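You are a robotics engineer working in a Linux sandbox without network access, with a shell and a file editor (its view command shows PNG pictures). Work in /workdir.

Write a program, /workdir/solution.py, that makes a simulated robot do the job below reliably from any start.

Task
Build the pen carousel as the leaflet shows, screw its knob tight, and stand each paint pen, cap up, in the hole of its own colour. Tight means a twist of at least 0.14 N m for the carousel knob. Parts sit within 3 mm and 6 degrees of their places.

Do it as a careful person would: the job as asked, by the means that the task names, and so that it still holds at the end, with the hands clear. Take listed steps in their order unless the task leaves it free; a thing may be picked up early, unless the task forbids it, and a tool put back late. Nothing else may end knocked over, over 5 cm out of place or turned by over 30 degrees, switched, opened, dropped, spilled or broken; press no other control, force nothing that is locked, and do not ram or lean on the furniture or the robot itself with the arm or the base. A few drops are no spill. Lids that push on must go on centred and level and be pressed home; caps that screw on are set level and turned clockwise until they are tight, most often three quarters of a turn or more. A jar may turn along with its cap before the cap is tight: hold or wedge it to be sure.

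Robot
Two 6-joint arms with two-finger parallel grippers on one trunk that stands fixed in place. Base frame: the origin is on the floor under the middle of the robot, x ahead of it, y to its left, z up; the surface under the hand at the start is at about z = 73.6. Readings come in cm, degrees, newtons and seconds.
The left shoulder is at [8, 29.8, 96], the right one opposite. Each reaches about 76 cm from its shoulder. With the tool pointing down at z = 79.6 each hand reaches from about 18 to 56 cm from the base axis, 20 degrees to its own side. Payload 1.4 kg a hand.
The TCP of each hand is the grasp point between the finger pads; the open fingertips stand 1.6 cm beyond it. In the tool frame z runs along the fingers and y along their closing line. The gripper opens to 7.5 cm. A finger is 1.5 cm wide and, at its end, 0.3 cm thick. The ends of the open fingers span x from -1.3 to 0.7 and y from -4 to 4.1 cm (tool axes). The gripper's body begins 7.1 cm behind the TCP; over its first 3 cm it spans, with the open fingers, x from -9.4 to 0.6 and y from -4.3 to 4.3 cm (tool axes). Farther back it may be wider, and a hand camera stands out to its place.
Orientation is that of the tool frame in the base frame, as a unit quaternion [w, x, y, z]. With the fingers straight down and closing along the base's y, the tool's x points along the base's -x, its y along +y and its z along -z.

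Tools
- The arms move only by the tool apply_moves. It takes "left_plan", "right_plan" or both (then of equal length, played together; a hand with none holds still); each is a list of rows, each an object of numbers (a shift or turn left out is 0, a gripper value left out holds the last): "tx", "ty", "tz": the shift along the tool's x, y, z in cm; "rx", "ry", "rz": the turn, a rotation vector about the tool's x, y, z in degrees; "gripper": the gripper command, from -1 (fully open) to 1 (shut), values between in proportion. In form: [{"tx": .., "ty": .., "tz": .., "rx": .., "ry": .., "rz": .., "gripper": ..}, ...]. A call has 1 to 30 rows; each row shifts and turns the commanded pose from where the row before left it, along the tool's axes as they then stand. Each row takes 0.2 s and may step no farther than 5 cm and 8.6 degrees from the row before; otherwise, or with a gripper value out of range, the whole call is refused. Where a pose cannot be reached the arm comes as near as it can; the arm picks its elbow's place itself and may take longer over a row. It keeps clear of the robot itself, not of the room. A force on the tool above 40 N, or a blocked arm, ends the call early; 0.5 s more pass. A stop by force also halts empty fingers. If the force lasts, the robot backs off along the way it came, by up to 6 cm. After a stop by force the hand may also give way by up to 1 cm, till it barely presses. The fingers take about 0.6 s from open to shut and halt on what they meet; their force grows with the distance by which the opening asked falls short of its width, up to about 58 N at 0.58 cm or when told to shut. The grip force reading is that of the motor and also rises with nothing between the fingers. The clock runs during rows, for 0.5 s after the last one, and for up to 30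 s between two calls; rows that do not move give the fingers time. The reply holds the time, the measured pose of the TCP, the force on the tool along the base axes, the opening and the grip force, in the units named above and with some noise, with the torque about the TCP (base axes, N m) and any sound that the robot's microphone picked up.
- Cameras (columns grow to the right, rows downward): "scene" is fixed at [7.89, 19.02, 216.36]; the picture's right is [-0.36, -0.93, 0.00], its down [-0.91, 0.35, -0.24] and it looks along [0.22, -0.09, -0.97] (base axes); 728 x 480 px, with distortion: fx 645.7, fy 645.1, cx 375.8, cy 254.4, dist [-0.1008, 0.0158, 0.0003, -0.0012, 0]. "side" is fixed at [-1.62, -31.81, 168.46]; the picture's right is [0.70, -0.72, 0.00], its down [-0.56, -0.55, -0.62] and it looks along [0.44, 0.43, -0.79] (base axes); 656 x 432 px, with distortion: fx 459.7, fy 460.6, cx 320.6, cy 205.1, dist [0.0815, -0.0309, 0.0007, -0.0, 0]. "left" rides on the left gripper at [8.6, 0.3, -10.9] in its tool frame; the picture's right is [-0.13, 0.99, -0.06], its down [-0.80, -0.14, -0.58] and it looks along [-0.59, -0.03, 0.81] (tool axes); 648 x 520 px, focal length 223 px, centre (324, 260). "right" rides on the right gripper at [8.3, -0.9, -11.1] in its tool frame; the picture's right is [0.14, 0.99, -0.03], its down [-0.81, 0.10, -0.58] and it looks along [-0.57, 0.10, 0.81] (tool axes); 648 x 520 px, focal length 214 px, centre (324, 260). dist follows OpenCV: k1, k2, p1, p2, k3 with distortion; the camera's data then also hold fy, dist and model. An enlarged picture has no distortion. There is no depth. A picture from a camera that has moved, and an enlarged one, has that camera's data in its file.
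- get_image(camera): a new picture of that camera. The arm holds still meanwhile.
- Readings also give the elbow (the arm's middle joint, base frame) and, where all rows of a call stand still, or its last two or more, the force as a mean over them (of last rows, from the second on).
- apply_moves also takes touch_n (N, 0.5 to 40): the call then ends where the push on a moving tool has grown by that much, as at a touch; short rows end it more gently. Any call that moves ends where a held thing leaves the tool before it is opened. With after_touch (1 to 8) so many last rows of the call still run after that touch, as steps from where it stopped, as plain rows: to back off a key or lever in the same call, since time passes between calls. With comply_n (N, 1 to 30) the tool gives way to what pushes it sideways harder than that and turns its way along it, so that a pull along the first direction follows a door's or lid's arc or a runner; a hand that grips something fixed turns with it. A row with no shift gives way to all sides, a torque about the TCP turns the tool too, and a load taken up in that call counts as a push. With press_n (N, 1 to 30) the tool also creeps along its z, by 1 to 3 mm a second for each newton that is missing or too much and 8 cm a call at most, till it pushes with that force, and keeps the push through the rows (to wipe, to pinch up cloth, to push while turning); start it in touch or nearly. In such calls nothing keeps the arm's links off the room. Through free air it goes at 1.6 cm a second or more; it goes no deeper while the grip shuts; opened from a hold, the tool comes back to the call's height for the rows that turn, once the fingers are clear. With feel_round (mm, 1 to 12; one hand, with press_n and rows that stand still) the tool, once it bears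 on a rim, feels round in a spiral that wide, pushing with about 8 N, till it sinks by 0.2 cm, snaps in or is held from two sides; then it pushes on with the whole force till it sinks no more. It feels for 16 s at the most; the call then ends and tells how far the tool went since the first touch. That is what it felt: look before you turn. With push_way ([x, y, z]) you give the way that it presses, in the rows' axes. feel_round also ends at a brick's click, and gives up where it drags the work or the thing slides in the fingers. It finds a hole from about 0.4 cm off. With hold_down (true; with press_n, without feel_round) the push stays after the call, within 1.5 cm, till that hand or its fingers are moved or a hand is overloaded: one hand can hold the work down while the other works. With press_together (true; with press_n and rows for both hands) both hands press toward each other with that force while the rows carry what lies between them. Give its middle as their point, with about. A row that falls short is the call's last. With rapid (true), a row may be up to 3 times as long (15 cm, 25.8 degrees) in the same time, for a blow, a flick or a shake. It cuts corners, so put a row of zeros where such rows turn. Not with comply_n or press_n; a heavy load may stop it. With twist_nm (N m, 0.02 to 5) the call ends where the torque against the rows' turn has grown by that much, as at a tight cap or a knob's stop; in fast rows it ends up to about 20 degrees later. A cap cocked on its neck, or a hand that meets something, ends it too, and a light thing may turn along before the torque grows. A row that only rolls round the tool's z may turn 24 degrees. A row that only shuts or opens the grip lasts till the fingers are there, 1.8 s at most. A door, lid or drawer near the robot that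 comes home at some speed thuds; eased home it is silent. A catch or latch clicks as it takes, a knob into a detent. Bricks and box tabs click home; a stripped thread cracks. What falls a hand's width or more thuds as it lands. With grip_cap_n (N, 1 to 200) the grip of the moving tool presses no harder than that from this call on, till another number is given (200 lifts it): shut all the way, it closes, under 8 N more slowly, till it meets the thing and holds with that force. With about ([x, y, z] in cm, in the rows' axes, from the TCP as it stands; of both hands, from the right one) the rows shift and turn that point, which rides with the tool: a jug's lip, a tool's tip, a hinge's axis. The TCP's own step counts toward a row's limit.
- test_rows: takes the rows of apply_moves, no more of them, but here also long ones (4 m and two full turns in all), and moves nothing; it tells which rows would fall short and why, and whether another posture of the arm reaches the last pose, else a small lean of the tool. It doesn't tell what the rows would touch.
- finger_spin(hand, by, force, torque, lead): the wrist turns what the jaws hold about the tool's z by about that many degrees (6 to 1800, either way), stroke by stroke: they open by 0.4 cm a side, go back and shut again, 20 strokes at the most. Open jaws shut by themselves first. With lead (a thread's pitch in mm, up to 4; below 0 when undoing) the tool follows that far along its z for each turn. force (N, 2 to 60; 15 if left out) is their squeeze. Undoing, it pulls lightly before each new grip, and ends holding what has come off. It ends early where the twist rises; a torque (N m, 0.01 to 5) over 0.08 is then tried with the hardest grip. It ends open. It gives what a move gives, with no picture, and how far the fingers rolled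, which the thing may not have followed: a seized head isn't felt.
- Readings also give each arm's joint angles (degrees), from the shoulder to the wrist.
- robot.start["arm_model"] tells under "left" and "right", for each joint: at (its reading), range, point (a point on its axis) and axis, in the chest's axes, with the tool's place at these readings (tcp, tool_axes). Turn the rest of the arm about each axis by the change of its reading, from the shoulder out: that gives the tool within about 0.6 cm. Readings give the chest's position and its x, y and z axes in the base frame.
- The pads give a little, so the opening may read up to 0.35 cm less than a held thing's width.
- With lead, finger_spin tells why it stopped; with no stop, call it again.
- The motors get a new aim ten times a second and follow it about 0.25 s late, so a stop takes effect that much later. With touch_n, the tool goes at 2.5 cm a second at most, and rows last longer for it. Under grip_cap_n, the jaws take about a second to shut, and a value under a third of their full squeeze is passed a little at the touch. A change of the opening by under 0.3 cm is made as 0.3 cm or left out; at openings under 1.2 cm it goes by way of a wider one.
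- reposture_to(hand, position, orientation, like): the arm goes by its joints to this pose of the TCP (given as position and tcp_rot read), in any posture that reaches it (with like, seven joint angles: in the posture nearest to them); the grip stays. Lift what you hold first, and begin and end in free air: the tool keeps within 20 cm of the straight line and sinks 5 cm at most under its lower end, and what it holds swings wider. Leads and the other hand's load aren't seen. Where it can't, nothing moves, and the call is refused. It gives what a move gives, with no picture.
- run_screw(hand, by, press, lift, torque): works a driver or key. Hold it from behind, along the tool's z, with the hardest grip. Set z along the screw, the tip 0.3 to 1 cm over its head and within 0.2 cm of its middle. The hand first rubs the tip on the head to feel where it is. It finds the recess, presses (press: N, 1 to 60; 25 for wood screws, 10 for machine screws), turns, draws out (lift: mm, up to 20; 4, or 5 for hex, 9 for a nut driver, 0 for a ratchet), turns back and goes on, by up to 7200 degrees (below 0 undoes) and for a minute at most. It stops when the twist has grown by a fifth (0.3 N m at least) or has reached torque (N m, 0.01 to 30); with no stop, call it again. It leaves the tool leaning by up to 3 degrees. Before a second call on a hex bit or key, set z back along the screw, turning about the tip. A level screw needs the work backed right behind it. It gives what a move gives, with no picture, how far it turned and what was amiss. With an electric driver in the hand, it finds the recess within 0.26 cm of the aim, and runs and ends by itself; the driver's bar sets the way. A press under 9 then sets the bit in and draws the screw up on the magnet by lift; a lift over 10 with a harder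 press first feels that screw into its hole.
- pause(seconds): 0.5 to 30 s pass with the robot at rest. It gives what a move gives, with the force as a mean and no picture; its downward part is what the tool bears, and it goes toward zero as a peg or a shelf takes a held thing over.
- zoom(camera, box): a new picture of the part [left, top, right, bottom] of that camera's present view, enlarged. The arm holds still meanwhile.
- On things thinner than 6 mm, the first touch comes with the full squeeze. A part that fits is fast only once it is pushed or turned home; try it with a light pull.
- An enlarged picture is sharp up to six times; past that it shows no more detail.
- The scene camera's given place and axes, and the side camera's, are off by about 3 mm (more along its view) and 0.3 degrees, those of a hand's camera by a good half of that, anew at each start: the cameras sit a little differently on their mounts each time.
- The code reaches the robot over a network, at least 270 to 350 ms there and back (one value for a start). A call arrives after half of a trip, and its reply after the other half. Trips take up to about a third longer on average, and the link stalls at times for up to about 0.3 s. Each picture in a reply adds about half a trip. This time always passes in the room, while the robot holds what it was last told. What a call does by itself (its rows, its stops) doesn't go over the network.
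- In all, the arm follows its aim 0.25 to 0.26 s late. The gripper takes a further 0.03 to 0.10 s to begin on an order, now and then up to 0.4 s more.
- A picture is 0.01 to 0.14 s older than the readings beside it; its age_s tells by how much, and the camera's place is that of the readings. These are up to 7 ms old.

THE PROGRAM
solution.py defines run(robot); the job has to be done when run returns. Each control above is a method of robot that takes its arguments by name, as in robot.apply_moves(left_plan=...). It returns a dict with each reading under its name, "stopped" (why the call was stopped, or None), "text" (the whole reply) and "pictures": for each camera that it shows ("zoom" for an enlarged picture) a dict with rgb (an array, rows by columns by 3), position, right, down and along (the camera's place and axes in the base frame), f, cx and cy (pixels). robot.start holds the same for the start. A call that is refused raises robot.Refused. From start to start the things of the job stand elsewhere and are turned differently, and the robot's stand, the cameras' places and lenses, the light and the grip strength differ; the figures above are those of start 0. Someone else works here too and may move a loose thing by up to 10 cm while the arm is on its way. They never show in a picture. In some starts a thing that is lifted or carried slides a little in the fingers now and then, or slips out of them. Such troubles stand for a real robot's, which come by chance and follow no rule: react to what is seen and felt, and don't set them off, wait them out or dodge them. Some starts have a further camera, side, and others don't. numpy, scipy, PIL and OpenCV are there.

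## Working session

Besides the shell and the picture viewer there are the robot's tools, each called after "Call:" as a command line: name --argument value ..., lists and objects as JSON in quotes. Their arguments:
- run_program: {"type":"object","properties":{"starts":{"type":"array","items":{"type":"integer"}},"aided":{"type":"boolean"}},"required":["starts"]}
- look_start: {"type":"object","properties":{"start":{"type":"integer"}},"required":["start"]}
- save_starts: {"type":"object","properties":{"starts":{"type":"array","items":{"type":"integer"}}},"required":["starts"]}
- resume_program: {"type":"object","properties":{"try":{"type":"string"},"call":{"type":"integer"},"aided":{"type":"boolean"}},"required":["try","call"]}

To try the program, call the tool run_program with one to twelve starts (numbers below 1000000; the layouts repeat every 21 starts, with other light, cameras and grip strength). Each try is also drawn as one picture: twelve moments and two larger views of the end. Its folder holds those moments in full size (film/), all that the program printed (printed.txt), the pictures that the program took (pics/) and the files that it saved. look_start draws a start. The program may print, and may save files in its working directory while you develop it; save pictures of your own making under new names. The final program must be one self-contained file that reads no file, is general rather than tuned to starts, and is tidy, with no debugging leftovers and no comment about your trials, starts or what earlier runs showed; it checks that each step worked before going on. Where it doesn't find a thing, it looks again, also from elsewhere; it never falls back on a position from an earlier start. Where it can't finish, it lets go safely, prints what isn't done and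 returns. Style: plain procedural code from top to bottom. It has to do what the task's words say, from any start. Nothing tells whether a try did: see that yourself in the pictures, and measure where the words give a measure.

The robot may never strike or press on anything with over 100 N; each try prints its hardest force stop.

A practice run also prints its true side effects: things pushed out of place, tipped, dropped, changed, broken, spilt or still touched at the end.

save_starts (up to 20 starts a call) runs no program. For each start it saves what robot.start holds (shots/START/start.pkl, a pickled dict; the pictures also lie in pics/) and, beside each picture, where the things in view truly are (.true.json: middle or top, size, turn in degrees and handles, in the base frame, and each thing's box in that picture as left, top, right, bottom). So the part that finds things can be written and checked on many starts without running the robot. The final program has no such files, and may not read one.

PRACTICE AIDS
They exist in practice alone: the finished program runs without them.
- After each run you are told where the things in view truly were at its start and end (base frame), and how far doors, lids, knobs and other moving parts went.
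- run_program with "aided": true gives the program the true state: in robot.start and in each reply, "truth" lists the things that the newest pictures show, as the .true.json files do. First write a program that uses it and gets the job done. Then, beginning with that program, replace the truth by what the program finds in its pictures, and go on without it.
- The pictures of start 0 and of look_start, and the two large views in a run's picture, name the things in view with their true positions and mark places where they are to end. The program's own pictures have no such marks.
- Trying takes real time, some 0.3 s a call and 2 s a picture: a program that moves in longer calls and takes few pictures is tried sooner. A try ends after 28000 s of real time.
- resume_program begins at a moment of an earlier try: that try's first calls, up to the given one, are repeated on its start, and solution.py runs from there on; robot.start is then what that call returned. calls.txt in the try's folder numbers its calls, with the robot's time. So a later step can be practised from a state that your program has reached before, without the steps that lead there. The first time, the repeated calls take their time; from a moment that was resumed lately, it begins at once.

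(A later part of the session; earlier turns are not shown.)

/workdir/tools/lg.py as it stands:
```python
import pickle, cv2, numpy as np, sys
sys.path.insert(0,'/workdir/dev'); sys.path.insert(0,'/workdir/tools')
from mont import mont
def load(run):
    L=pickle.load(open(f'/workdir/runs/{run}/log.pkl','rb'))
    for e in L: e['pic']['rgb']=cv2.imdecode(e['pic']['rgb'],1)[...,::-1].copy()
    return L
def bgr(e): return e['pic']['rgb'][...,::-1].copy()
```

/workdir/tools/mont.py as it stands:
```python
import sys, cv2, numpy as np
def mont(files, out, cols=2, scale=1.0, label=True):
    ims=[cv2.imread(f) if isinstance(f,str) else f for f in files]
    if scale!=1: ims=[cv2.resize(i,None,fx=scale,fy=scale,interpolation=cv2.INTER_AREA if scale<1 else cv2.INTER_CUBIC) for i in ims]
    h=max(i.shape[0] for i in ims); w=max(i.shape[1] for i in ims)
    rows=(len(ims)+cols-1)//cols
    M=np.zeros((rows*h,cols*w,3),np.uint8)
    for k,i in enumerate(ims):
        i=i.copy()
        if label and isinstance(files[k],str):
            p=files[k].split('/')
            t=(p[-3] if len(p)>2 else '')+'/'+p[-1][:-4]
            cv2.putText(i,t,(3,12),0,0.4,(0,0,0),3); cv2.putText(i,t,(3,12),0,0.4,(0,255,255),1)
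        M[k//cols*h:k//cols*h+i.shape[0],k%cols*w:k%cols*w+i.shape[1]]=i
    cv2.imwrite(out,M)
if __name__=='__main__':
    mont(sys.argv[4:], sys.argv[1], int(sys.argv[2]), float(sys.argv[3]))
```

```bash
cd /workdir; cat > src/00_head.py <<'EOF'
"""Builds the pen carousel, screws its knob tight and stands the twelve paint pens in it.

Lengths are in cm and angles in degrees. A pose is a 4 x 4 matrix. The state of the job lives in one
namespace, `job`, that the functions hand to each other.
"""
from types import SimpleNamespace

import cv2
import numpy as np
from scipy.optimize import linear_sum_assignment

cv2.setNumThreads(1)

SIDE = {"left": 1, "right": -1}
OTHER = {"left": "right", "right": "left"}
UP = np.array([0.0, 0.0, 1.0])
EOF
cat > src/10_geom.py <<'EOF'


# ---------------------------------------------------------------- poses and arm kinematics

TOOL_DOWN = np.diag([-1.0, 1.0, -1.0, 1.0])
JOINT_LOW = np.array([-140.0, -85.0, -70.0, -174.0, -84.0, -114.0])
JOINT_HIGH = np.array([140.0, 115.0, 80.0, -4.0, 84.0, 114.0])


def norm(v):
    return np.linalg.norm(v, axis=-1)


def unit(v):
    return v / np.maximum(norm(v), 1e-12)[..., None]


def wrap(angle):
    return (angle + 180) % 360 - 180


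def heading(angle):
    a = np.radians(angle)
    return np.stack([np.cos(a), np.sin(a), 0 * a], -1)


def bearing_of(v):
    return np.degrees(np.arctan2(v[..., 1], v[..., 0]))


def shift(v):
    v = np.asarray(v, float)
    pose = np.tile(np.eye(4), v.shape[:-1] + (1, 1))
    pose[..., :3, 3] = v
    return pose


def turn(axis, angle):
    i, j = {"x": (1, 2), "y": (2, 0), "z": (0, 1)}[axis]
    a = np.radians(angle)
    pose = np.tile(np.eye(4), np.shape(a) + (1, 1))
    pose[..., i, i] = pose[..., j, j] = np.cos(a)
    pose[..., j, i] = np.sin(a)
    pose[..., i, j] = -np.sin(a)
    return pose


def to_pose(six):
    """The pose for a shift and a rotation vector."""
    pose = shift(six[:3])
    pose[:3, :3] = cv2.Rodrigues(np.radians(np.asarray(six[3:6], float)))[0]
    return pose


def to_six(pose):
    return np.r_[pose[:3, 3], np.degrees(cv2.Rodrigues(pose[:3, :3].copy())[0][:, 0])]


def inv(pose):
    return np.linalg.inv(pose)


def apply(pose, points):
    return np.asarray(points, float) @ pose[:3, :3].T + pose[:3, 3]


def swing(a, b):
    """The least rotation that takes direction a to direction b."""
    axis = np.cross(a, b) + 1e-9 * np.cross(a, [0.6, 0.8, 0.0])
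    return to_pose(np.r_[0, 0, 0, unit(axis) * angle_between(a, b)])


def angle_between(a, b):
    return np.degrees(np.arctan2(norm(np.cross(a, b)), np.dot(a, b)))


def about(point, rotation):
    return shift(point) @ rotation @ shift(-np.asarray(point))


def tool_pose(point, yaw, lean):
    """The tool at a point, closing level, its fingers leaning from straight down toward the heading yaw."""
    return shift(point) @ turn("z", yaw) @ turn("y", -np.asarray(lean)) @ TOOL_DOWN


def shoulder(hand):
    return np.array([6.0, 30.0 * SIDE[hand], 96.0])


def arm_pose(hand, joints):
    a = np.moveaxis(np.asarray(joints, float), -1, 0)
    return (shift(shoulder(hand)) @ turn("z", a[0]) @ shift([2, 0, 0]) @ turn("y", a[1]) @ shift([0, 0, 26.4])
            @ turn("y", a[2]) @ shift([24.5, 0, 6]) @ turn("y", a[3]) @ shift([0, 0, -7.4])
            @ turn("x", a[4]) @ turn("z", a[5]) @ shift([-4.4, 0, -16.63]) @ TOOL_DOWN)


def arm_joints(hand, pose):
    """The joint angles for a tool pose; NaN where it is out of reach."""
    wrist = pose[..., :3, :] @ [-4.4, 0, -16.63, 1] - shoulder(hand)
    waist = bearing_of(wrist)
    m = turn("z", -waist) @ pose @ TOOL_DOWN
    pitch = np.arctan2(m[..., 0, 2], m[..., 2, 2])
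    side = -np.arcsin(np.clip(m[..., 1, 2], -1, 1))
    roll = np.arctan2(m[..., 1, 0], m[..., 1, 1])
    out, up = norm(wrist[..., :2]) - 2 + 7.4 * np.sin(pitch), wrist[..., 2] + 7.4 * np.cos(pitch)
    upper, fore, span = 26.4, np.hypot(24.5, 6), np.hypot(out, up)
    with np.errstate(invalid="ignore"):
        elbow = np.arccos((span ** 2 - upper ** 2 - fore ** 2) / (2 * upper * fore)) - np.arctan2(24.5, 6)
        lift = np.arctan2(out, up) - np.arccos((span ** 2 + upper ** 2 - fore ** 2) / (2 * span * upper))
    return np.stack([waist, *np.degrees([lift, elbow, pitch - lift - elbow, side, roll])], -1)


def joint_room(hand, pose):
    """How many degrees the joint nearest to its limit has left at a pose; negative where out of reach."""
    joints = arm_joints(hand, pose)
    return np.nan_to_num(np.minimum(joints - JOINT_LOW, JOINT_HIGH - joints), nan=-90).min(-1)


# Prior spread of an arm's errors: base pose, joint offsets, joint gains, sag of three joints, waist play, tool pose.
ERROR_SPREAD = np.array([0.7] * 3 + [0.8] * 3 + [1.0] * 6 + [0.15] * 6 + [0.25] * 3 + [0.04] + [0.4] * 3 + [3.0] * 3)


def true_pose(hand, errors, joints, play):
    """Where the tool truly is at these joint readings; play (-1 to 1) tells which way the waist last turned."""
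    joints = np.asarray(joints, float)
    upper, fore, wrist = np.radians(np.moveaxis(np.cumsum(joints[..., 1:4], -1), -1, 0))
    on_wrist = -12 * np.sin(wrist)
    on_elbow = on_wrist + 34 * np.cos(fore) + 8 * np.sin(fore)
    load = np.stack([on_elbow / 50 + np.sin(upper), on_elbow / 50, on_wrist / 12], -1)
    bent = joints * (1 + errors[12:18] / 50) + errors[6:12]
    bent[..., 1:4] += (errors[18:21] + [0.3, 0.1, 0.3]) * load
    bent[..., 0] -= (errors[21] + 0.1) * play
    return about(shoulder(hand), to_pose(errors[:6])) @ arm_pose(hand, bent) @ to_pose(errors[22:])
EOF
cat > src/30_pictures.py <<'EOF'


# ---------------------------------------------------------------- pictures

def camera_pose(picture):
    pose = shift(picture["position"])
    u, _, v = np.linalg.svd(np.stack([picture[k] for k in ("right", "down", "along")], 1))
    pose[:3, :3] = u @ v
    return pose


def project(view, points):
    """Pixel indices of points in a view."""
    local = (np.asarray(points, float) - view.pose[:3, 3]) @ view.pose[:3, :3]
    return view.f * local[..., :2] / np.maximum(local[..., 2:], 0.1) + view.centre


def rays(view, pixels):
    flat = (np.asarray(pixels, float) - view.centre) / view.f
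    return unit(flat @ view.pose[:3, :2].T + view.pose[:3, 2])


def at_height(view, points, z):
    """Where the camera's rays through points meet the height z."""
    eye = view.pose[:3, 3]
    way = np.asarray(points, float) - eye
    return eye + way * ((z - eye[2]) / way[..., 2])[..., None]


def sample(image, pixels):
    pixels = np.asarray(pixels, np.float32)
    grid = pixels.reshape(len(pixels), -1, 2)
    return cv2.remap(image, grid, None, cv2.INTER_LINEAR).reshape(pixels.shape[:-1] + image.shape[2:])


def in_picture(view, pixels, margin=2):
    height, width = view.rgb.shape[:2]
    return ((pixels > margin) & (pixels < np.array([width, height]) - 1 - margin)).all(-1)


def grey(rgb):
    return cv2.cvtColor(rgb, cv2.COLOR_RGB2GRAY)


PLAN_CORNER, PLAN_STEP, PLAN_SIZE = np.array([12.0, -62.0]), 0.1, (700, 1440)


def plan_view(view, image, z):
    """An image of the view, redrawn as a plan of the table at height z: x along its columns, y along its rows."""
    grid = np.c_[PLAN_STEP * np.eye(3)[:, :2], np.r_[PLAN_CORNER, z] - view.pose[:3, 3]]
    lens = np.array([[view.f, 0, view.centre[0]], [0, view.f, view.centre[1]], [0, 0, 1]])
    warp = lens @ view.pose[:3, :3].T @ grid
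    plan = cv2.warpPerspective(image, warp, PLAN_SIZE, flags=cv2.INTER_LINEAR | cv2.WARP_INVERSE_MAP)
    plan[warp[2, 0] * np.arange(PLAN_SIZE[0]) + warp[2, 2] < -warp[2, 1] * np.arange(PLAN_SIZE[1])[:, None]] = 0
    return plan


def from_plan(pixels, z):
    xy = PLAN_CORNER + PLAN_STEP * np.asarray(pixels, float)
    return np.concatenate([xy, np.full(xy.shape[:-1] + (1,), z)], -1)


def to_plan(points):
    return (np.asarray(points)[..., :2] - PLAN_CORNER) / PLAN_STEP
EOF
cat > src/40_calib.py <<'EOF'


# ---------------------------------------------------------------- calibration of the arms and cameras

def gripper_mask(views):
    """The pixels of a hand's camera that stay dark in all its views: the gripper itself."""
    brightest = np.sort([grey(v.rgb) for v in views], 0)[-2]
    dark = cv2.morphologyEx((brightest < 0.7 * np.median(brightest)).astype(np.uint8), cv2.MORPH_OPEN, np.ones((3, 3)))
    return cv2.dilate(dark, np.ones((15, 15))) > 0


def features(view, hidden, z):
    """SIFT features of a view as it is and of its plan of the table: (pixels, descriptors, plan pixels) of each."""
    sift = cv2.SIFT_create(900, contrastThreshold=0.02, enable_precise_upscale=True)
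    image, free = grey(view.rgb), np.uint8(~hidden)
    near = np.zeros(PLAN_SIZE[::-1], np.uint8)
    cv2.circle(near, to_plan(view.pose[:3, 3]).astype(int).tolist(), int(0.2 * view.f / PLAN_STEP), 1, -1)
    near &= cv2.erode(plan_view(view, free, z), np.ones((15, 15)))
    x, y, w, h = cv2.boundingRect(near)
    window = np.s_[y:y + max(h, 16), x:x + max(w, 16)]
    found = []
    for on_plan, picture, mask in ((False, image, free), (True, plan_view(view, image, z)[window], near[window])):
        keys, words = sift.detectAndCompute(picture, mask)
        spots = np.array([k.pt for k in keys]).reshape(-1, 2) + np.multiply(on_plan, [x, y])
        words = np.sqrt(words / words.sum(1, keepdims=True)) if keys else np.zeros((0, 128))
        found.append((project(view, from_plan(spots, z)) if on_plan else spots, np.float16(words), spots))
    return found


def match_features(view_a, view_b, a, b, on_plan):
    """Pairs of indices of the features that look alike and fit one motion between the views."""
    if min(len(a[0]), len(b[0])) < 8:
        return []
    likeness = np.float32(a[1]) @ np.float32(b[1]).T
    if on_plan:
        for k in (0, 1):
            likeness[np.abs(np.float32(a[2][:, k, None]) - np.float32(b[2][:, k])) > 7 / PLAN_STEP] = 0.7
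    rows = np.arange(len(likeness))
    best, back = likeness.argmax(1), likeness.argmax(0)
    first = likeness[rows, best]
    likeness[rows, best] = 0
    rows = rows[(1 - first < 0.52 * (1 - likeness.max(1))) & (back[best] == rows) & (first > 0.9)]
    if len(rows) < 10:
        return []
    flat_a, flat_b = (a[0][rows] - view_a.centre) / view_a.f, (b[0][best[rows]] - view_b.centre) / view_b.f
    fits = cv2.findEssentialMat(flat_a, flat_b, np.eye(3), cv2.RANSAC, 0.99, 0.004, 60)[1]
    if fits is None or fits.sum() < 10:
        return []
    return [(i, best[i]) for i in rows[fits[:, 0] > 0]]


def find_tracks(views, found):
    """Points seen in three or more views: their places, and rows of (view, point, pixel)."""
    parent = {}

    def root(key):
        while parent.setdefault(key, key) != key:
            key = parent[key]
        return key

    for i in range(len(views)):
        for j in range(i):
            for kind in (0, 1) if views[i].camera in SIDE or views[j].camera in SIDE else ():
                for a, b in match_features(views[i], views[j], found[i][kind], found[j][kind], kind):
                    parent[root((i, *found[i][kind][0][a]))] = root((j, *found[j][kind][0][b]))
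    tracks = {}
    for key in list(parent):
        tracks.setdefault(root(key), []).append(key)
    points, sightings = [], []
    for track in tracks.values():
        if len(track) < 3 or len({key[0] for key in track}) < len(track):
            continue
        eyes = np.array([views[key[0]].pose[:3, 3] for key in track])
        ways = np.array([rays(views[key[0]], key[1:]) for key in track])
        across = np.eye(3) - ways[:, :, None] * ways[:, None]
        point = np.linalg.solve(across.sum(0) + 1e-9 * np.eye(3), np.einsum("nij,nj->i", across, eyes))
        if (unit(point - eyes) * ways).sum(1).min() > 0.99 and norm(point - eyes).min() > 8 and (ways @ ways.T).min() < 0.99:
            sightings += [(key[0], len(points), *key[1:]) for key in track]
            points.append(point)
    return np.array(points), np.array(sightings)


def view_poses(job, views, unknowns):
    """The cameras' true poses, given both arms' errors and the scene camera's in one vector."""
    poses = np.tile(job.mount["scene"] @ to_pose(unknowns[-6:]), (len(views), 1, 1))
    for hand, errors in zip(SIDE, unknowns[:-6].reshape(2, -1)):
        own = [i for i, v in enumerate(views) if v.camera == hand]
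        joints, play = [views[i].joints for i in own], np.array([views[i].play for i in own])
        poses[own] = true_pose(hand, errors, joints, play) @ job.mount[hand]
    return poses


def adjust_bundle(job, views, points, sightings):
    """Fits the arms' and the scene camera's errors to the tracks; gives them and the median miss in pixels."""
    prior = np.r_[ERROR_SPREAD, ERROR_SPREAD, 0.25, 0.25, 0.4, 0.25, 0.25, 0.25] ** -2.0
    unknowns = np.zeros(len(prior))
    seen_in, seen = sightings[:, 0].astype(int), sightings[:, 1].astype(int)
    focal = np.array([v.f for v in views])[seen_in, None]
    flat = (sightings[:, 2:] - np.array([v.centre for v in views])[seen_in]) / focal
    gain = np.minimum(focal, 900)
    for step in range(22):
        poses = view_poses(job, views, unknowns)
        if step % 6 == 0:
            rates = np.array([view_poses(job, views, unknowns + e) - poses for e in 1e-4 * np.eye(len(prior))]) * 1e4
            spin = rates[..., :3, :3] @ poses[:, :3, :3].transpose(0, 2, 1)
            by_unknown = np.concatenate([rates[..., :3, 3], spin[..., [2, 0, 1], [1, 2, 0]]], -1).reshape(len(prior), -1)
        way, axes = points[seen] - poses[seen_in, :3, 3], poses[seen_in, :3, :3].transpose(0, 2, 1)
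        local = np.einsum("nij,nj->ni", axes, way)
        depth = np.maximum(local[:, 2:], 3)
        miss = (local[:, :2] / depth - flat) * gain
        weight = 1 / np.hypot(1, norm(miss) / max(0.5, 15 * 0.75 ** step))[:, None]
        by_point = (axes[:, :2] - (local[:, :2] / depth)[..., None] * axes[:, 2:]) * (weight * gain / depth)[..., None]
        rows = np.concatenate([-by_point, np.cross(by_point, way[:, None]), by_point, (miss * weight)[..., None]], 2)
        products = rows.transpose(0, 2, 1) @ rows
        of_view, of_point = np.zeros((len(views), 6, 10)), np.zeros((len(points), 3, 4))
        np.add.at(of_view, seen_in, products[:, :6])
        np.add.at(of_point, seen, products[:, 6:9, 6:])
        mixed = np.zeros((len(points), 3, len(views), 6))
        mixed[seen, :, seen_in] = products[:, 6:9, :6]
        mixed = np.concatenate([mixed.reshape(len(points), 3, -1), of_point[..., 3:]], 2)
        solved = np.linalg.inv(of_point[..., :3] + 1e-3 * np.eye(3)) @ mixed
        system = -mixed[..., :-1].reshape(3 * len(points), -1).T @ solved.reshape(3 * len(points), -1)
        for i, block in enumerate(of_view):
            system[6 * i:6 * i + 6, 6 * i:6 * i + 6] += block[:, :6]
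            system[6 * i:6 * i + 6, -1] += block[:, 9]
        change = -np.linalg.solve(by_unknown @ system[:, :-1] @ by_unknown.T + np.diag(prior),
                                  by_unknown @ system[:, -1] + prior * unknowns)
        unknowns += change
        points = points - solved @ np.r_[change @ by_unknown, 1]
    return unknowns, np.median(norm(miss))
EOF
cat > tools/off.py <<'EOF'
import sys,glob,time,pickle; sys.path.insert(0,'/workdir/tools')
import numpy as np
from lg import load,mont
np.set_printoptions(precision=2, suppress=True, linewidth=200)
for _f in sorted(glob.glob('/workdir/src/[0-8]*.py')): exec(compile(open(_f).read(),_f,'exec'))
from scipy.spatial.transform import Rotation
def rpose(h,r):
    q=r[h+'_tcp_rot'];P=shift(r[h+'_position']);P[:3,:3]=Rotation.from_quat(list(q[1:])+[q[0]]).as_matrix();return P
def survey_data(i,calibrated=True):
    L=load(f'S{i}');job=SimpleNamespace(mount={'scene':camera_pose(L[0]['pic'])},z=75.,scale=1.)
    for h in SIDE:
        M=[inv(rpose(h,e['read']))@camera_pose(e['pic']) for e in L if e['cam']==h and e['tag']=='cal']
        job.mount[h]=M[0]@to_pose(np.mean([to_six(inv(M[0])@m) for m in M],0))
    V=[];last={'left':75,'right':-75};play={}
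    for e in L[1:]:
        c=e['pic'];v=SimpleNamespace(camera=e['cam'],rgb=c['rgb'],pose=camera_pose(c),f=c['f'],centre=np.array([c['cx'],c['cy']])-.5,tag=e['tag'],hands=[])
        if v.camera in SIDE:
            h=v.camera;v.joints=arm_joints(h,v.pose@inv(job.mount[h]))
            if e['tag']=='cal': play[h]=np.sign(v.joints[0]-last[h]);last[h]=v.joints[0]
            v.play=play[h]
        V.append(v)
    T={t['name']:t for t in L[0]['truth']}
    if calibrated:
        u=pickle.load(open(f'/workdir/runs/S{i}/cal.pkl','rb'))
        for v,p in zip(V,view_poses(job,V,u)):
            v.pose=p
            if v.camera in SIDE: v.hands=[(p@inv(job.mount[v.camera]),7.5)]
        job.errors=dict(zip(SIDE,u[:-6].reshape(2,-1)))
    return job,V,T
EOF
cat > tools/t_cal.py <<'EOF'
from off import *
for i in map(int,sys.argv[1:]):
    job,V,T=survey_data(i,False);t=time.process_time()
    V=[v for v in V if v.tag in('cal','tile')]
    M={h:gripper_mask([v for v in V if v.camera==h]) for h in SIDE}
    F=[features(v,M.get(v.camera,np.zeros(v.rgb.shape[:2],bool)),75.5) for v in V];t1=time.process_time()
    P,S=find_tracks(V,F);t2=time.process_time()
    u,m=adjust_bundle(job,V,P,S);t3=time.process_time()
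    sc=np.array([v.camera=='scene' for v in V])[S[:,0].astype(int)]
    print(i,len(P),len(S),'scene',sc.sum(),'low',(P[S[sc,1].astype(int),2]<79).sum(),f'miss {m:.2f} t {t1-t:.1f} {t2-t1:.1f} {t3-t2:.1f}','scene',u[-6:],'mask',M['left'].mean().round(2),M['right'].mean().round(2),u[[21,49]])
    pickle.dump(u,open(f'/workdir/runs/S{i}/cal.pkl','wb'))
EOF
cd tools; export OPENBLAS_NUM_THREADS=1; python3 t_cal.py $(seq 21 30) > /tmp/a & python3 t_cal.py $(seq 31 40) > /tmp/b; wait; cat /tmp/a /tmp/b
```

```text
21 957 5670 scene 214 low 122 miss 0.27 t 5.3 2.7 0.4 scene [ 0.01 -0.14  0.26  0.1   0.05  0.01] mask 0.21 0.23 [-0.01 -0.03]
22 1154 6103 scene 196 low 93 miss 0.25 t 5.1 3.9 0.4 scene [-0.08 -0.04  0.08  0.04 -0.06 -0.04] mask 0.2 0.2 [0. 0.]
23 991 4916 scene 274 low 95 miss 0.25 t 5.0 2.7 0.4 scene [ 0.05 -0.03  0.04 -0.04  0.06  0.07] mask 0.3 0.2 [-0.01  0.  ]
24 1171 6175 scene 326 low 154 miss 0.26 t 4.9 3.5 0.4 scene [ 0.04 -0.07  0.05  0.01  0.02 -0.01] mask 0.21 0.18 [-0.01  0.  ]
25 864 4527 scene 238 low 66 miss 0.29 t 5.1 3.4 0.3 scene [-0.09 -0.02  0.1  -0.06 -0.31 -0.09] mask 0.19 0.23 [-0.    0.03]
26 959 4729 scene 279 low 82 miss 0.27 t 5.4 3.6 0.4 scene [-0.01  0.01 -0.03 -0.04 -0.06  0.02] mask 0.16 0.2 [0.02 0.03]
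27 780 4409 scene 141 low 28 miss 0.28 t 5.1 2.6 0.3 scene [ 0.05 -0.01  0.1   0.08  0.1  -0.07] mask 0.16 0.16 [0.01 0.  ]
28 771 4088 scene 244 low 63 miss 0.29 t 5.2 3.0 0.3 scene [-0.    0.03  0.06 -0.14 -0.04 -0.12] mask 0.18 0.18 [0.02 0.01]
29 831 4345 scene 225 low 103 miss 0.29 t 5.4 3.2 0.3 scene [ 0.08  0.03 -0.16 -0.07  0.27 -0.05] mask 0.19 0.19 [0.02 0.  ]
30 1023 5335 scene 318 low 144 miss 0.25 t 5.3 3.7 0.4 scene [ 0.07 -0.13 -0.29  0.01  0.19 -0.11] mask 0.17 0.16 [-0.02  0.  ]
31 908 4856 scene 253 low 98 miss 0.25 t 5.4 2.5 0.4 scene [ 0.01 -0.06 -0.04 -0.01  0.07  0.19] mask 0.19 0.14 [-0. -0.]
32 903 4639 scene 244 low 101 miss 0.25 t 5.2 3.6 0.4 scene [-0.02 -0.09 -0.25  0.01 -0.15 -0.02] mask 0.16 0.17 [ 0.01 -0.  ]
33 1007 5048 scene 297 low 185 miss 0.25 t 5.1 4.0 0.4 scene [ 0.11 -0.04 -0.09 -0.14 -0.02  0.06] mask 0.17 0.17 [0.   0.01]
34 976 5183 scene 281 low 157 miss 0.29 t 5.2 3.1 0.4 scene [ 0.02 -0.09 -0.16  0.01 -0.12 -0.02] mask 0.21 0.19 [-0.01  0.02]
35 789 3898 scene 268 low 91 miss 0.29 t 5.1 3.4 0.3 scene [ 0.03  0.04 -0.14 -0.2  -0.02  0.08] mask 0.17 0.16 [-0.03 -0.02]
36 855 4201 scene 269 low 115 miss 0.27 t 5.1 3.7 0.3 scene [-0.09  0.03 -0.17 -0.14 -0.25 -0.06] mask 0.16 0.19 [ 0.02 -0.01]
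37 833 4156 scene 263 low 149 miss 0.27 t 4.8 2.8 0.3 scene [ 0.07 -0.02  0.16 -0.12  0.06 -0.02] mask 0.23 0.19 [-0.02  0.02]
38 1095 5706 scene 219 low 75 miss 0.25 t 5.3 3.8 0.4 scene [ 0.11  0.11 -0.27 -0.07  0.18  0.08] mask 0.17 0.17 [0. 0.]
39 817 3934 scene 219 low 122 miss 0.27 t 5.1 3.2 0.3 scene [-0.09 -0.07  0.03  0.07 -0.04  0.06] mask 0.18 0.19 [ 0.   -0.02]
40 890 4528 scene 225 low 77 miss 0.27 t 5.2 3.7 0.3 scene [ 0.03 -0.11  0.09  0.07  0.04 -0.15] mask 0.15 0.18 [ 0. -0.]
```

```bash
cd /workdir && ls -la . src tools dev && cat src/00_head.py src/10_geom.py
```

```text
.:
total 48
drwxr-xr-x 10 agent agent 4096 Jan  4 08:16 .
drwxr-xr-x 22 root  root  4096 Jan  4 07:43 ..
drwxr-xr-x  2 agent agent 4096 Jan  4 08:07 dev
drwxr-xr-x  2 agent agent 4096 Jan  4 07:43 pics
drwxr-xr-x 28 agent agent 4096 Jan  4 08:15 runs
drwxr-xr-x 22 agent agent 4096 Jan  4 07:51 shots
-rw-r--r--  1 agent agent 6161 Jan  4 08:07 solution.py
drwxr-xr-x  2 agent agent 4096 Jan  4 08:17 src
drwxr-xr-x  3 agent agent 4096 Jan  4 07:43 start0
drwxr-xr-x  2 agent agent 4096 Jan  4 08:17 tools
drwxr-xr-x  2 agent agent 4096 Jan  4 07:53 v

dev:
total 28
drwxr-xr-x  2 agent agent 4096 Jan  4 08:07 .
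drwxr-xr-x 10 agent agent 4096 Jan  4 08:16 ..
-rw-r--r--  1 agent agent 1536 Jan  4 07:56 e1.py
-rw-r--r--  1 agent agent  834 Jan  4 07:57 e2.py
-rw-r--r--  1 agent agent 1768 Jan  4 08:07 e3.py
-rw-r--r--  1 agent agent 4393 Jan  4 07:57 kin.py

src:
total 32
drwxr-xr-x  2 agent agent 4096 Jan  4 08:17 .
drwxr-xr-x 10 agent agent 4096 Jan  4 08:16 ..
-rw-r--r--  1 agent agent  496 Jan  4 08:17 00_head.py
-rw-r--r--  1 agent agent 4747 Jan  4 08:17 10_geom.py
-rw-r--r--  1 agent agent 2289 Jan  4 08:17 30_pictures.py
-rw-r--r--  1 agent agent 7218 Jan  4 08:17 40_calib.py

tools:
total 36
drwxr-xr-x  2 agent agent 4096 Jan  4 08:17 .
drwxr-xr-x 10 agent agent 4096 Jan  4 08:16 ..
-rw-r--r--  1 agent agent 4111 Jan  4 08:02 ba.py
-rw-r--r--  1 agent agent 1647 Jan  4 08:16 fitkin.py
-rw-r--r--  1 agent agent  352 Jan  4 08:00 lg.py
-rw-r--r--  1 agent agent  906 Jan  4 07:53 mont.py
-rw-r--r--  1 agent agent 1584 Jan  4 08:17 off.py
-rw-r--r--  1 agent agent  783 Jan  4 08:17 t_cal.py
"""Builds the pen carousel, screws its knob tight and stands the twelve paint pens in it.

Lengths are in cm and angles in degrees. A pose is a 4 x 4 matrix. The state of the job lives in one
namespace, `job`, that the functions hand to each other.
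"""
from types import SimpleNamespace

import cv2
import numpy as np
from scipy.optimize import linear_sum_assignment

cv2.setNumThreads(1)

SIDE = {"left": 1, "right": -1}
OTHER = {"left": "right", "right": "left"}
UP = np.array([0.0, 0.0, 1.0])


# ---------------------------------------------------------------- poses and arm kinematics

TOOL_DOWN = np.diag([-1.0, 1.0, -1.0, 1.0])
JOINT_LOW = np.array([-140.0, -85.0, -70.0, -174.0, -84.0, -114.0])
JOINT_HIGH = np.array([140.0, 115.0, 80.0, -4.0, 84.0, 114.0])


def norm(v):
    return np.linalg.norm(v, axis=-1)


def unit(v):
    return v / np.maximum(norm(v), 1e-12)[..., None]


def wrap(angle):
    return (angle + 180) % 360 - 180


def heading(angle):
    a = np.radians(angle)
    return np.stack([np.cos(a), np.sin(a), 0 * a], -1)


def bearing_of(v):
    return np.degrees(np.arctan2(v[..., 1], v[..., 0]))


def shift(v):
    v = np.asarray(v, float)
    pose = np.tile(np.eye(4), v.shape[:-1] + (1, 1))
    pose[..., :3, 3] = v
    return pose


def turn(axis, angle):
    i, j = {"x": (1, 2), "y": (2, 0), "z": (0, 1)}[axis]
    a = np.radians(angle)
    pose = np.tile(np.eye(4), np.shape(a) + (1, 1))
    pose[..., i, i] = pose[..., j, j] = np.cos(a)
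    pose[..., j, i] = np.sin(a)
    pose[..., i, j] = -np.sin(a)
    return pose


def to_pose(six):
    """The pose for a shift and a rotation vector."""
    pose = shift(six[:3])
    pose[:3, :3] = cv2.Rodrigues(np.radians(np.asarray(six[3:6], float)))[0]
    return pose


def to_six(pose):
    return np.r_[pose[:3, 3], np.degrees(cv2.Rodrigues(pose[:3, :3].copy())[0][:, 0])]


def inv(pose):
    return np.linalg.inv(pose)


def apply(pose, points):
    return np.asarray(points, float) @ pose[:3, :3].T + pose[:3, 3]


def swing(a, b):
    """The least rotation that takes direction a to direction b."""
    axis = np.cross(a, b) + 1e-9 * np.cross(a, [0.6, 0.8, 0.0])
    return to_pose(np.r_[0, 0, 0, unit(axis) * angle_between(a, b)])


def angle_between(a, b):
    return np.degrees(np.arctan2(norm(np.cross(a, b)), np.dot(a, b)))


def about(point, rotation):
    return shift(point) @ rotation @ shift(-np.asarray(point))


def tool_pose(point, yaw, lean):
    """The tool at a point, closing level, its fingers leaning from straight down toward the heading yaw."""
    return shift(point) @ turn("z", yaw) @ turn("y", -np.asarray(lean)) @ TOOL_DOWN


def shoulder(hand):
    return np.array([6.0, 30.0 * SIDE[hand], 96.0])


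def arm_pose(hand, joints):
    a = np.moveaxis(np.asarray(joints, float), -1, 0)
    return (shift(shoulder(hand)) @ turn("z", a[0]) @ shift([2, 0, 0]) @ turn("y", a[1]) @ shift([0, 0, 26.4])
            @ turn("y", a[2]) @ shift([24.5, 0, 6]) @ turn("y", a[3]) @ shift([0, 0, -7.4])
            @ turn("x", a[4]) @ turn("z", a[5]) @ shift([-4.4, 0, -16.63]) @ TOOL_DOWN)


def arm_joints(hand, pose):
    """The joint angles for a tool pose; NaN where it is out of reach."""
    wrist = pose[..., :3, :] @ [-4.4, 0, -16.63, 1] - shoulder(hand)
    waist = bearing_of(wrist)
    m = turn("z", -waist) @ pose @ TOOL_DOWN
    pitch = np.arctan2(m[..., 0, 2], m[..., 2, 2])
    side = -np.arcsin(np.clip(m[..., 1, 2], -1, 1))
    roll = np.arctan2(m[..., 1, 0], m[..., 1, 1])
    out, up = norm(wrist[..., :2]) - 2 + 7.4 * np.sin(pitch), wrist[..., 2] + 7.4 * np.cos(pitch)
    upper, fore, span = 26.4, np.hypot(24.5, 6), np.hypot(out, up)
    with np.errstate(invalid="ignore"):
        elbow = np.arccos((span ** 2 - upper ** 2 - fore ** 2) / (2 * upper * fore)) - np.arctan2(24.5, 6)
        lift = np.arctan2(out, up) - np.arccos((span ** 2 + upper ** 2 - fore ** 2) / (2 * span * upper))
    return np.stack([waist, *np.degrees([lift, elbow, pitch - lift - elbow, side, roll])], -1)


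def joint_room(hand, pose):
    """How many degrees the joint nearest to its limit has left at a pose; negative where out of reach."""
    joints = arm_joints(hand, pose)
    return np.nan_to_num(np.minimum(joints - JOINT_LOW, JOINT_HIGH - joints), nan=-90).min(-1)


# Prior spread of an arm's errors: base pose, joint offsets, joint gains, sag of three joints, waist play, tool pose.
ERROR_SPREAD = np.array([0.7] * 3 + [0.8] * 3 + [1.0] * 6 + [0.15] * 6 + [0.25] * 3 + [0.04] + [0.4] * 3 + [3.0] * 3)


def true_pose(hand, errors, joints, play):
    """Where the tool truly is at these joint readings; play (-1 to 1) tells which way the waist last turned."""
    joints = np.asarray(joints, float)
    upper, fore, wrist = np.radians(np.moveaxis(np.cumsum(joints[..., 1:4], -1), -1, 0))
    on_wrist = -12 * np.sin(wrist)
    on_elbow = on_wrist + 34 * np.cos(fore) + 8 * np.sin(fore)
    load = np.stack([on_elbow / 50 + np.sin(upper), on_elbow / 50, on_wrist / 12], -1)
    bent = joints * (1 + errors[12:18] / 50) + errors[6:12]
    bent[..., 1:4] += (errors[18:21] + [0.3, 0.1, 0.3]) * load
    bent[..., 0] -= (errors[21] + 0.1) * play
    return about(shoulder(hand), to_pose(errors[:6])) @ arm_pose(hand, bent) @ to_pose(errors[22:])
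```

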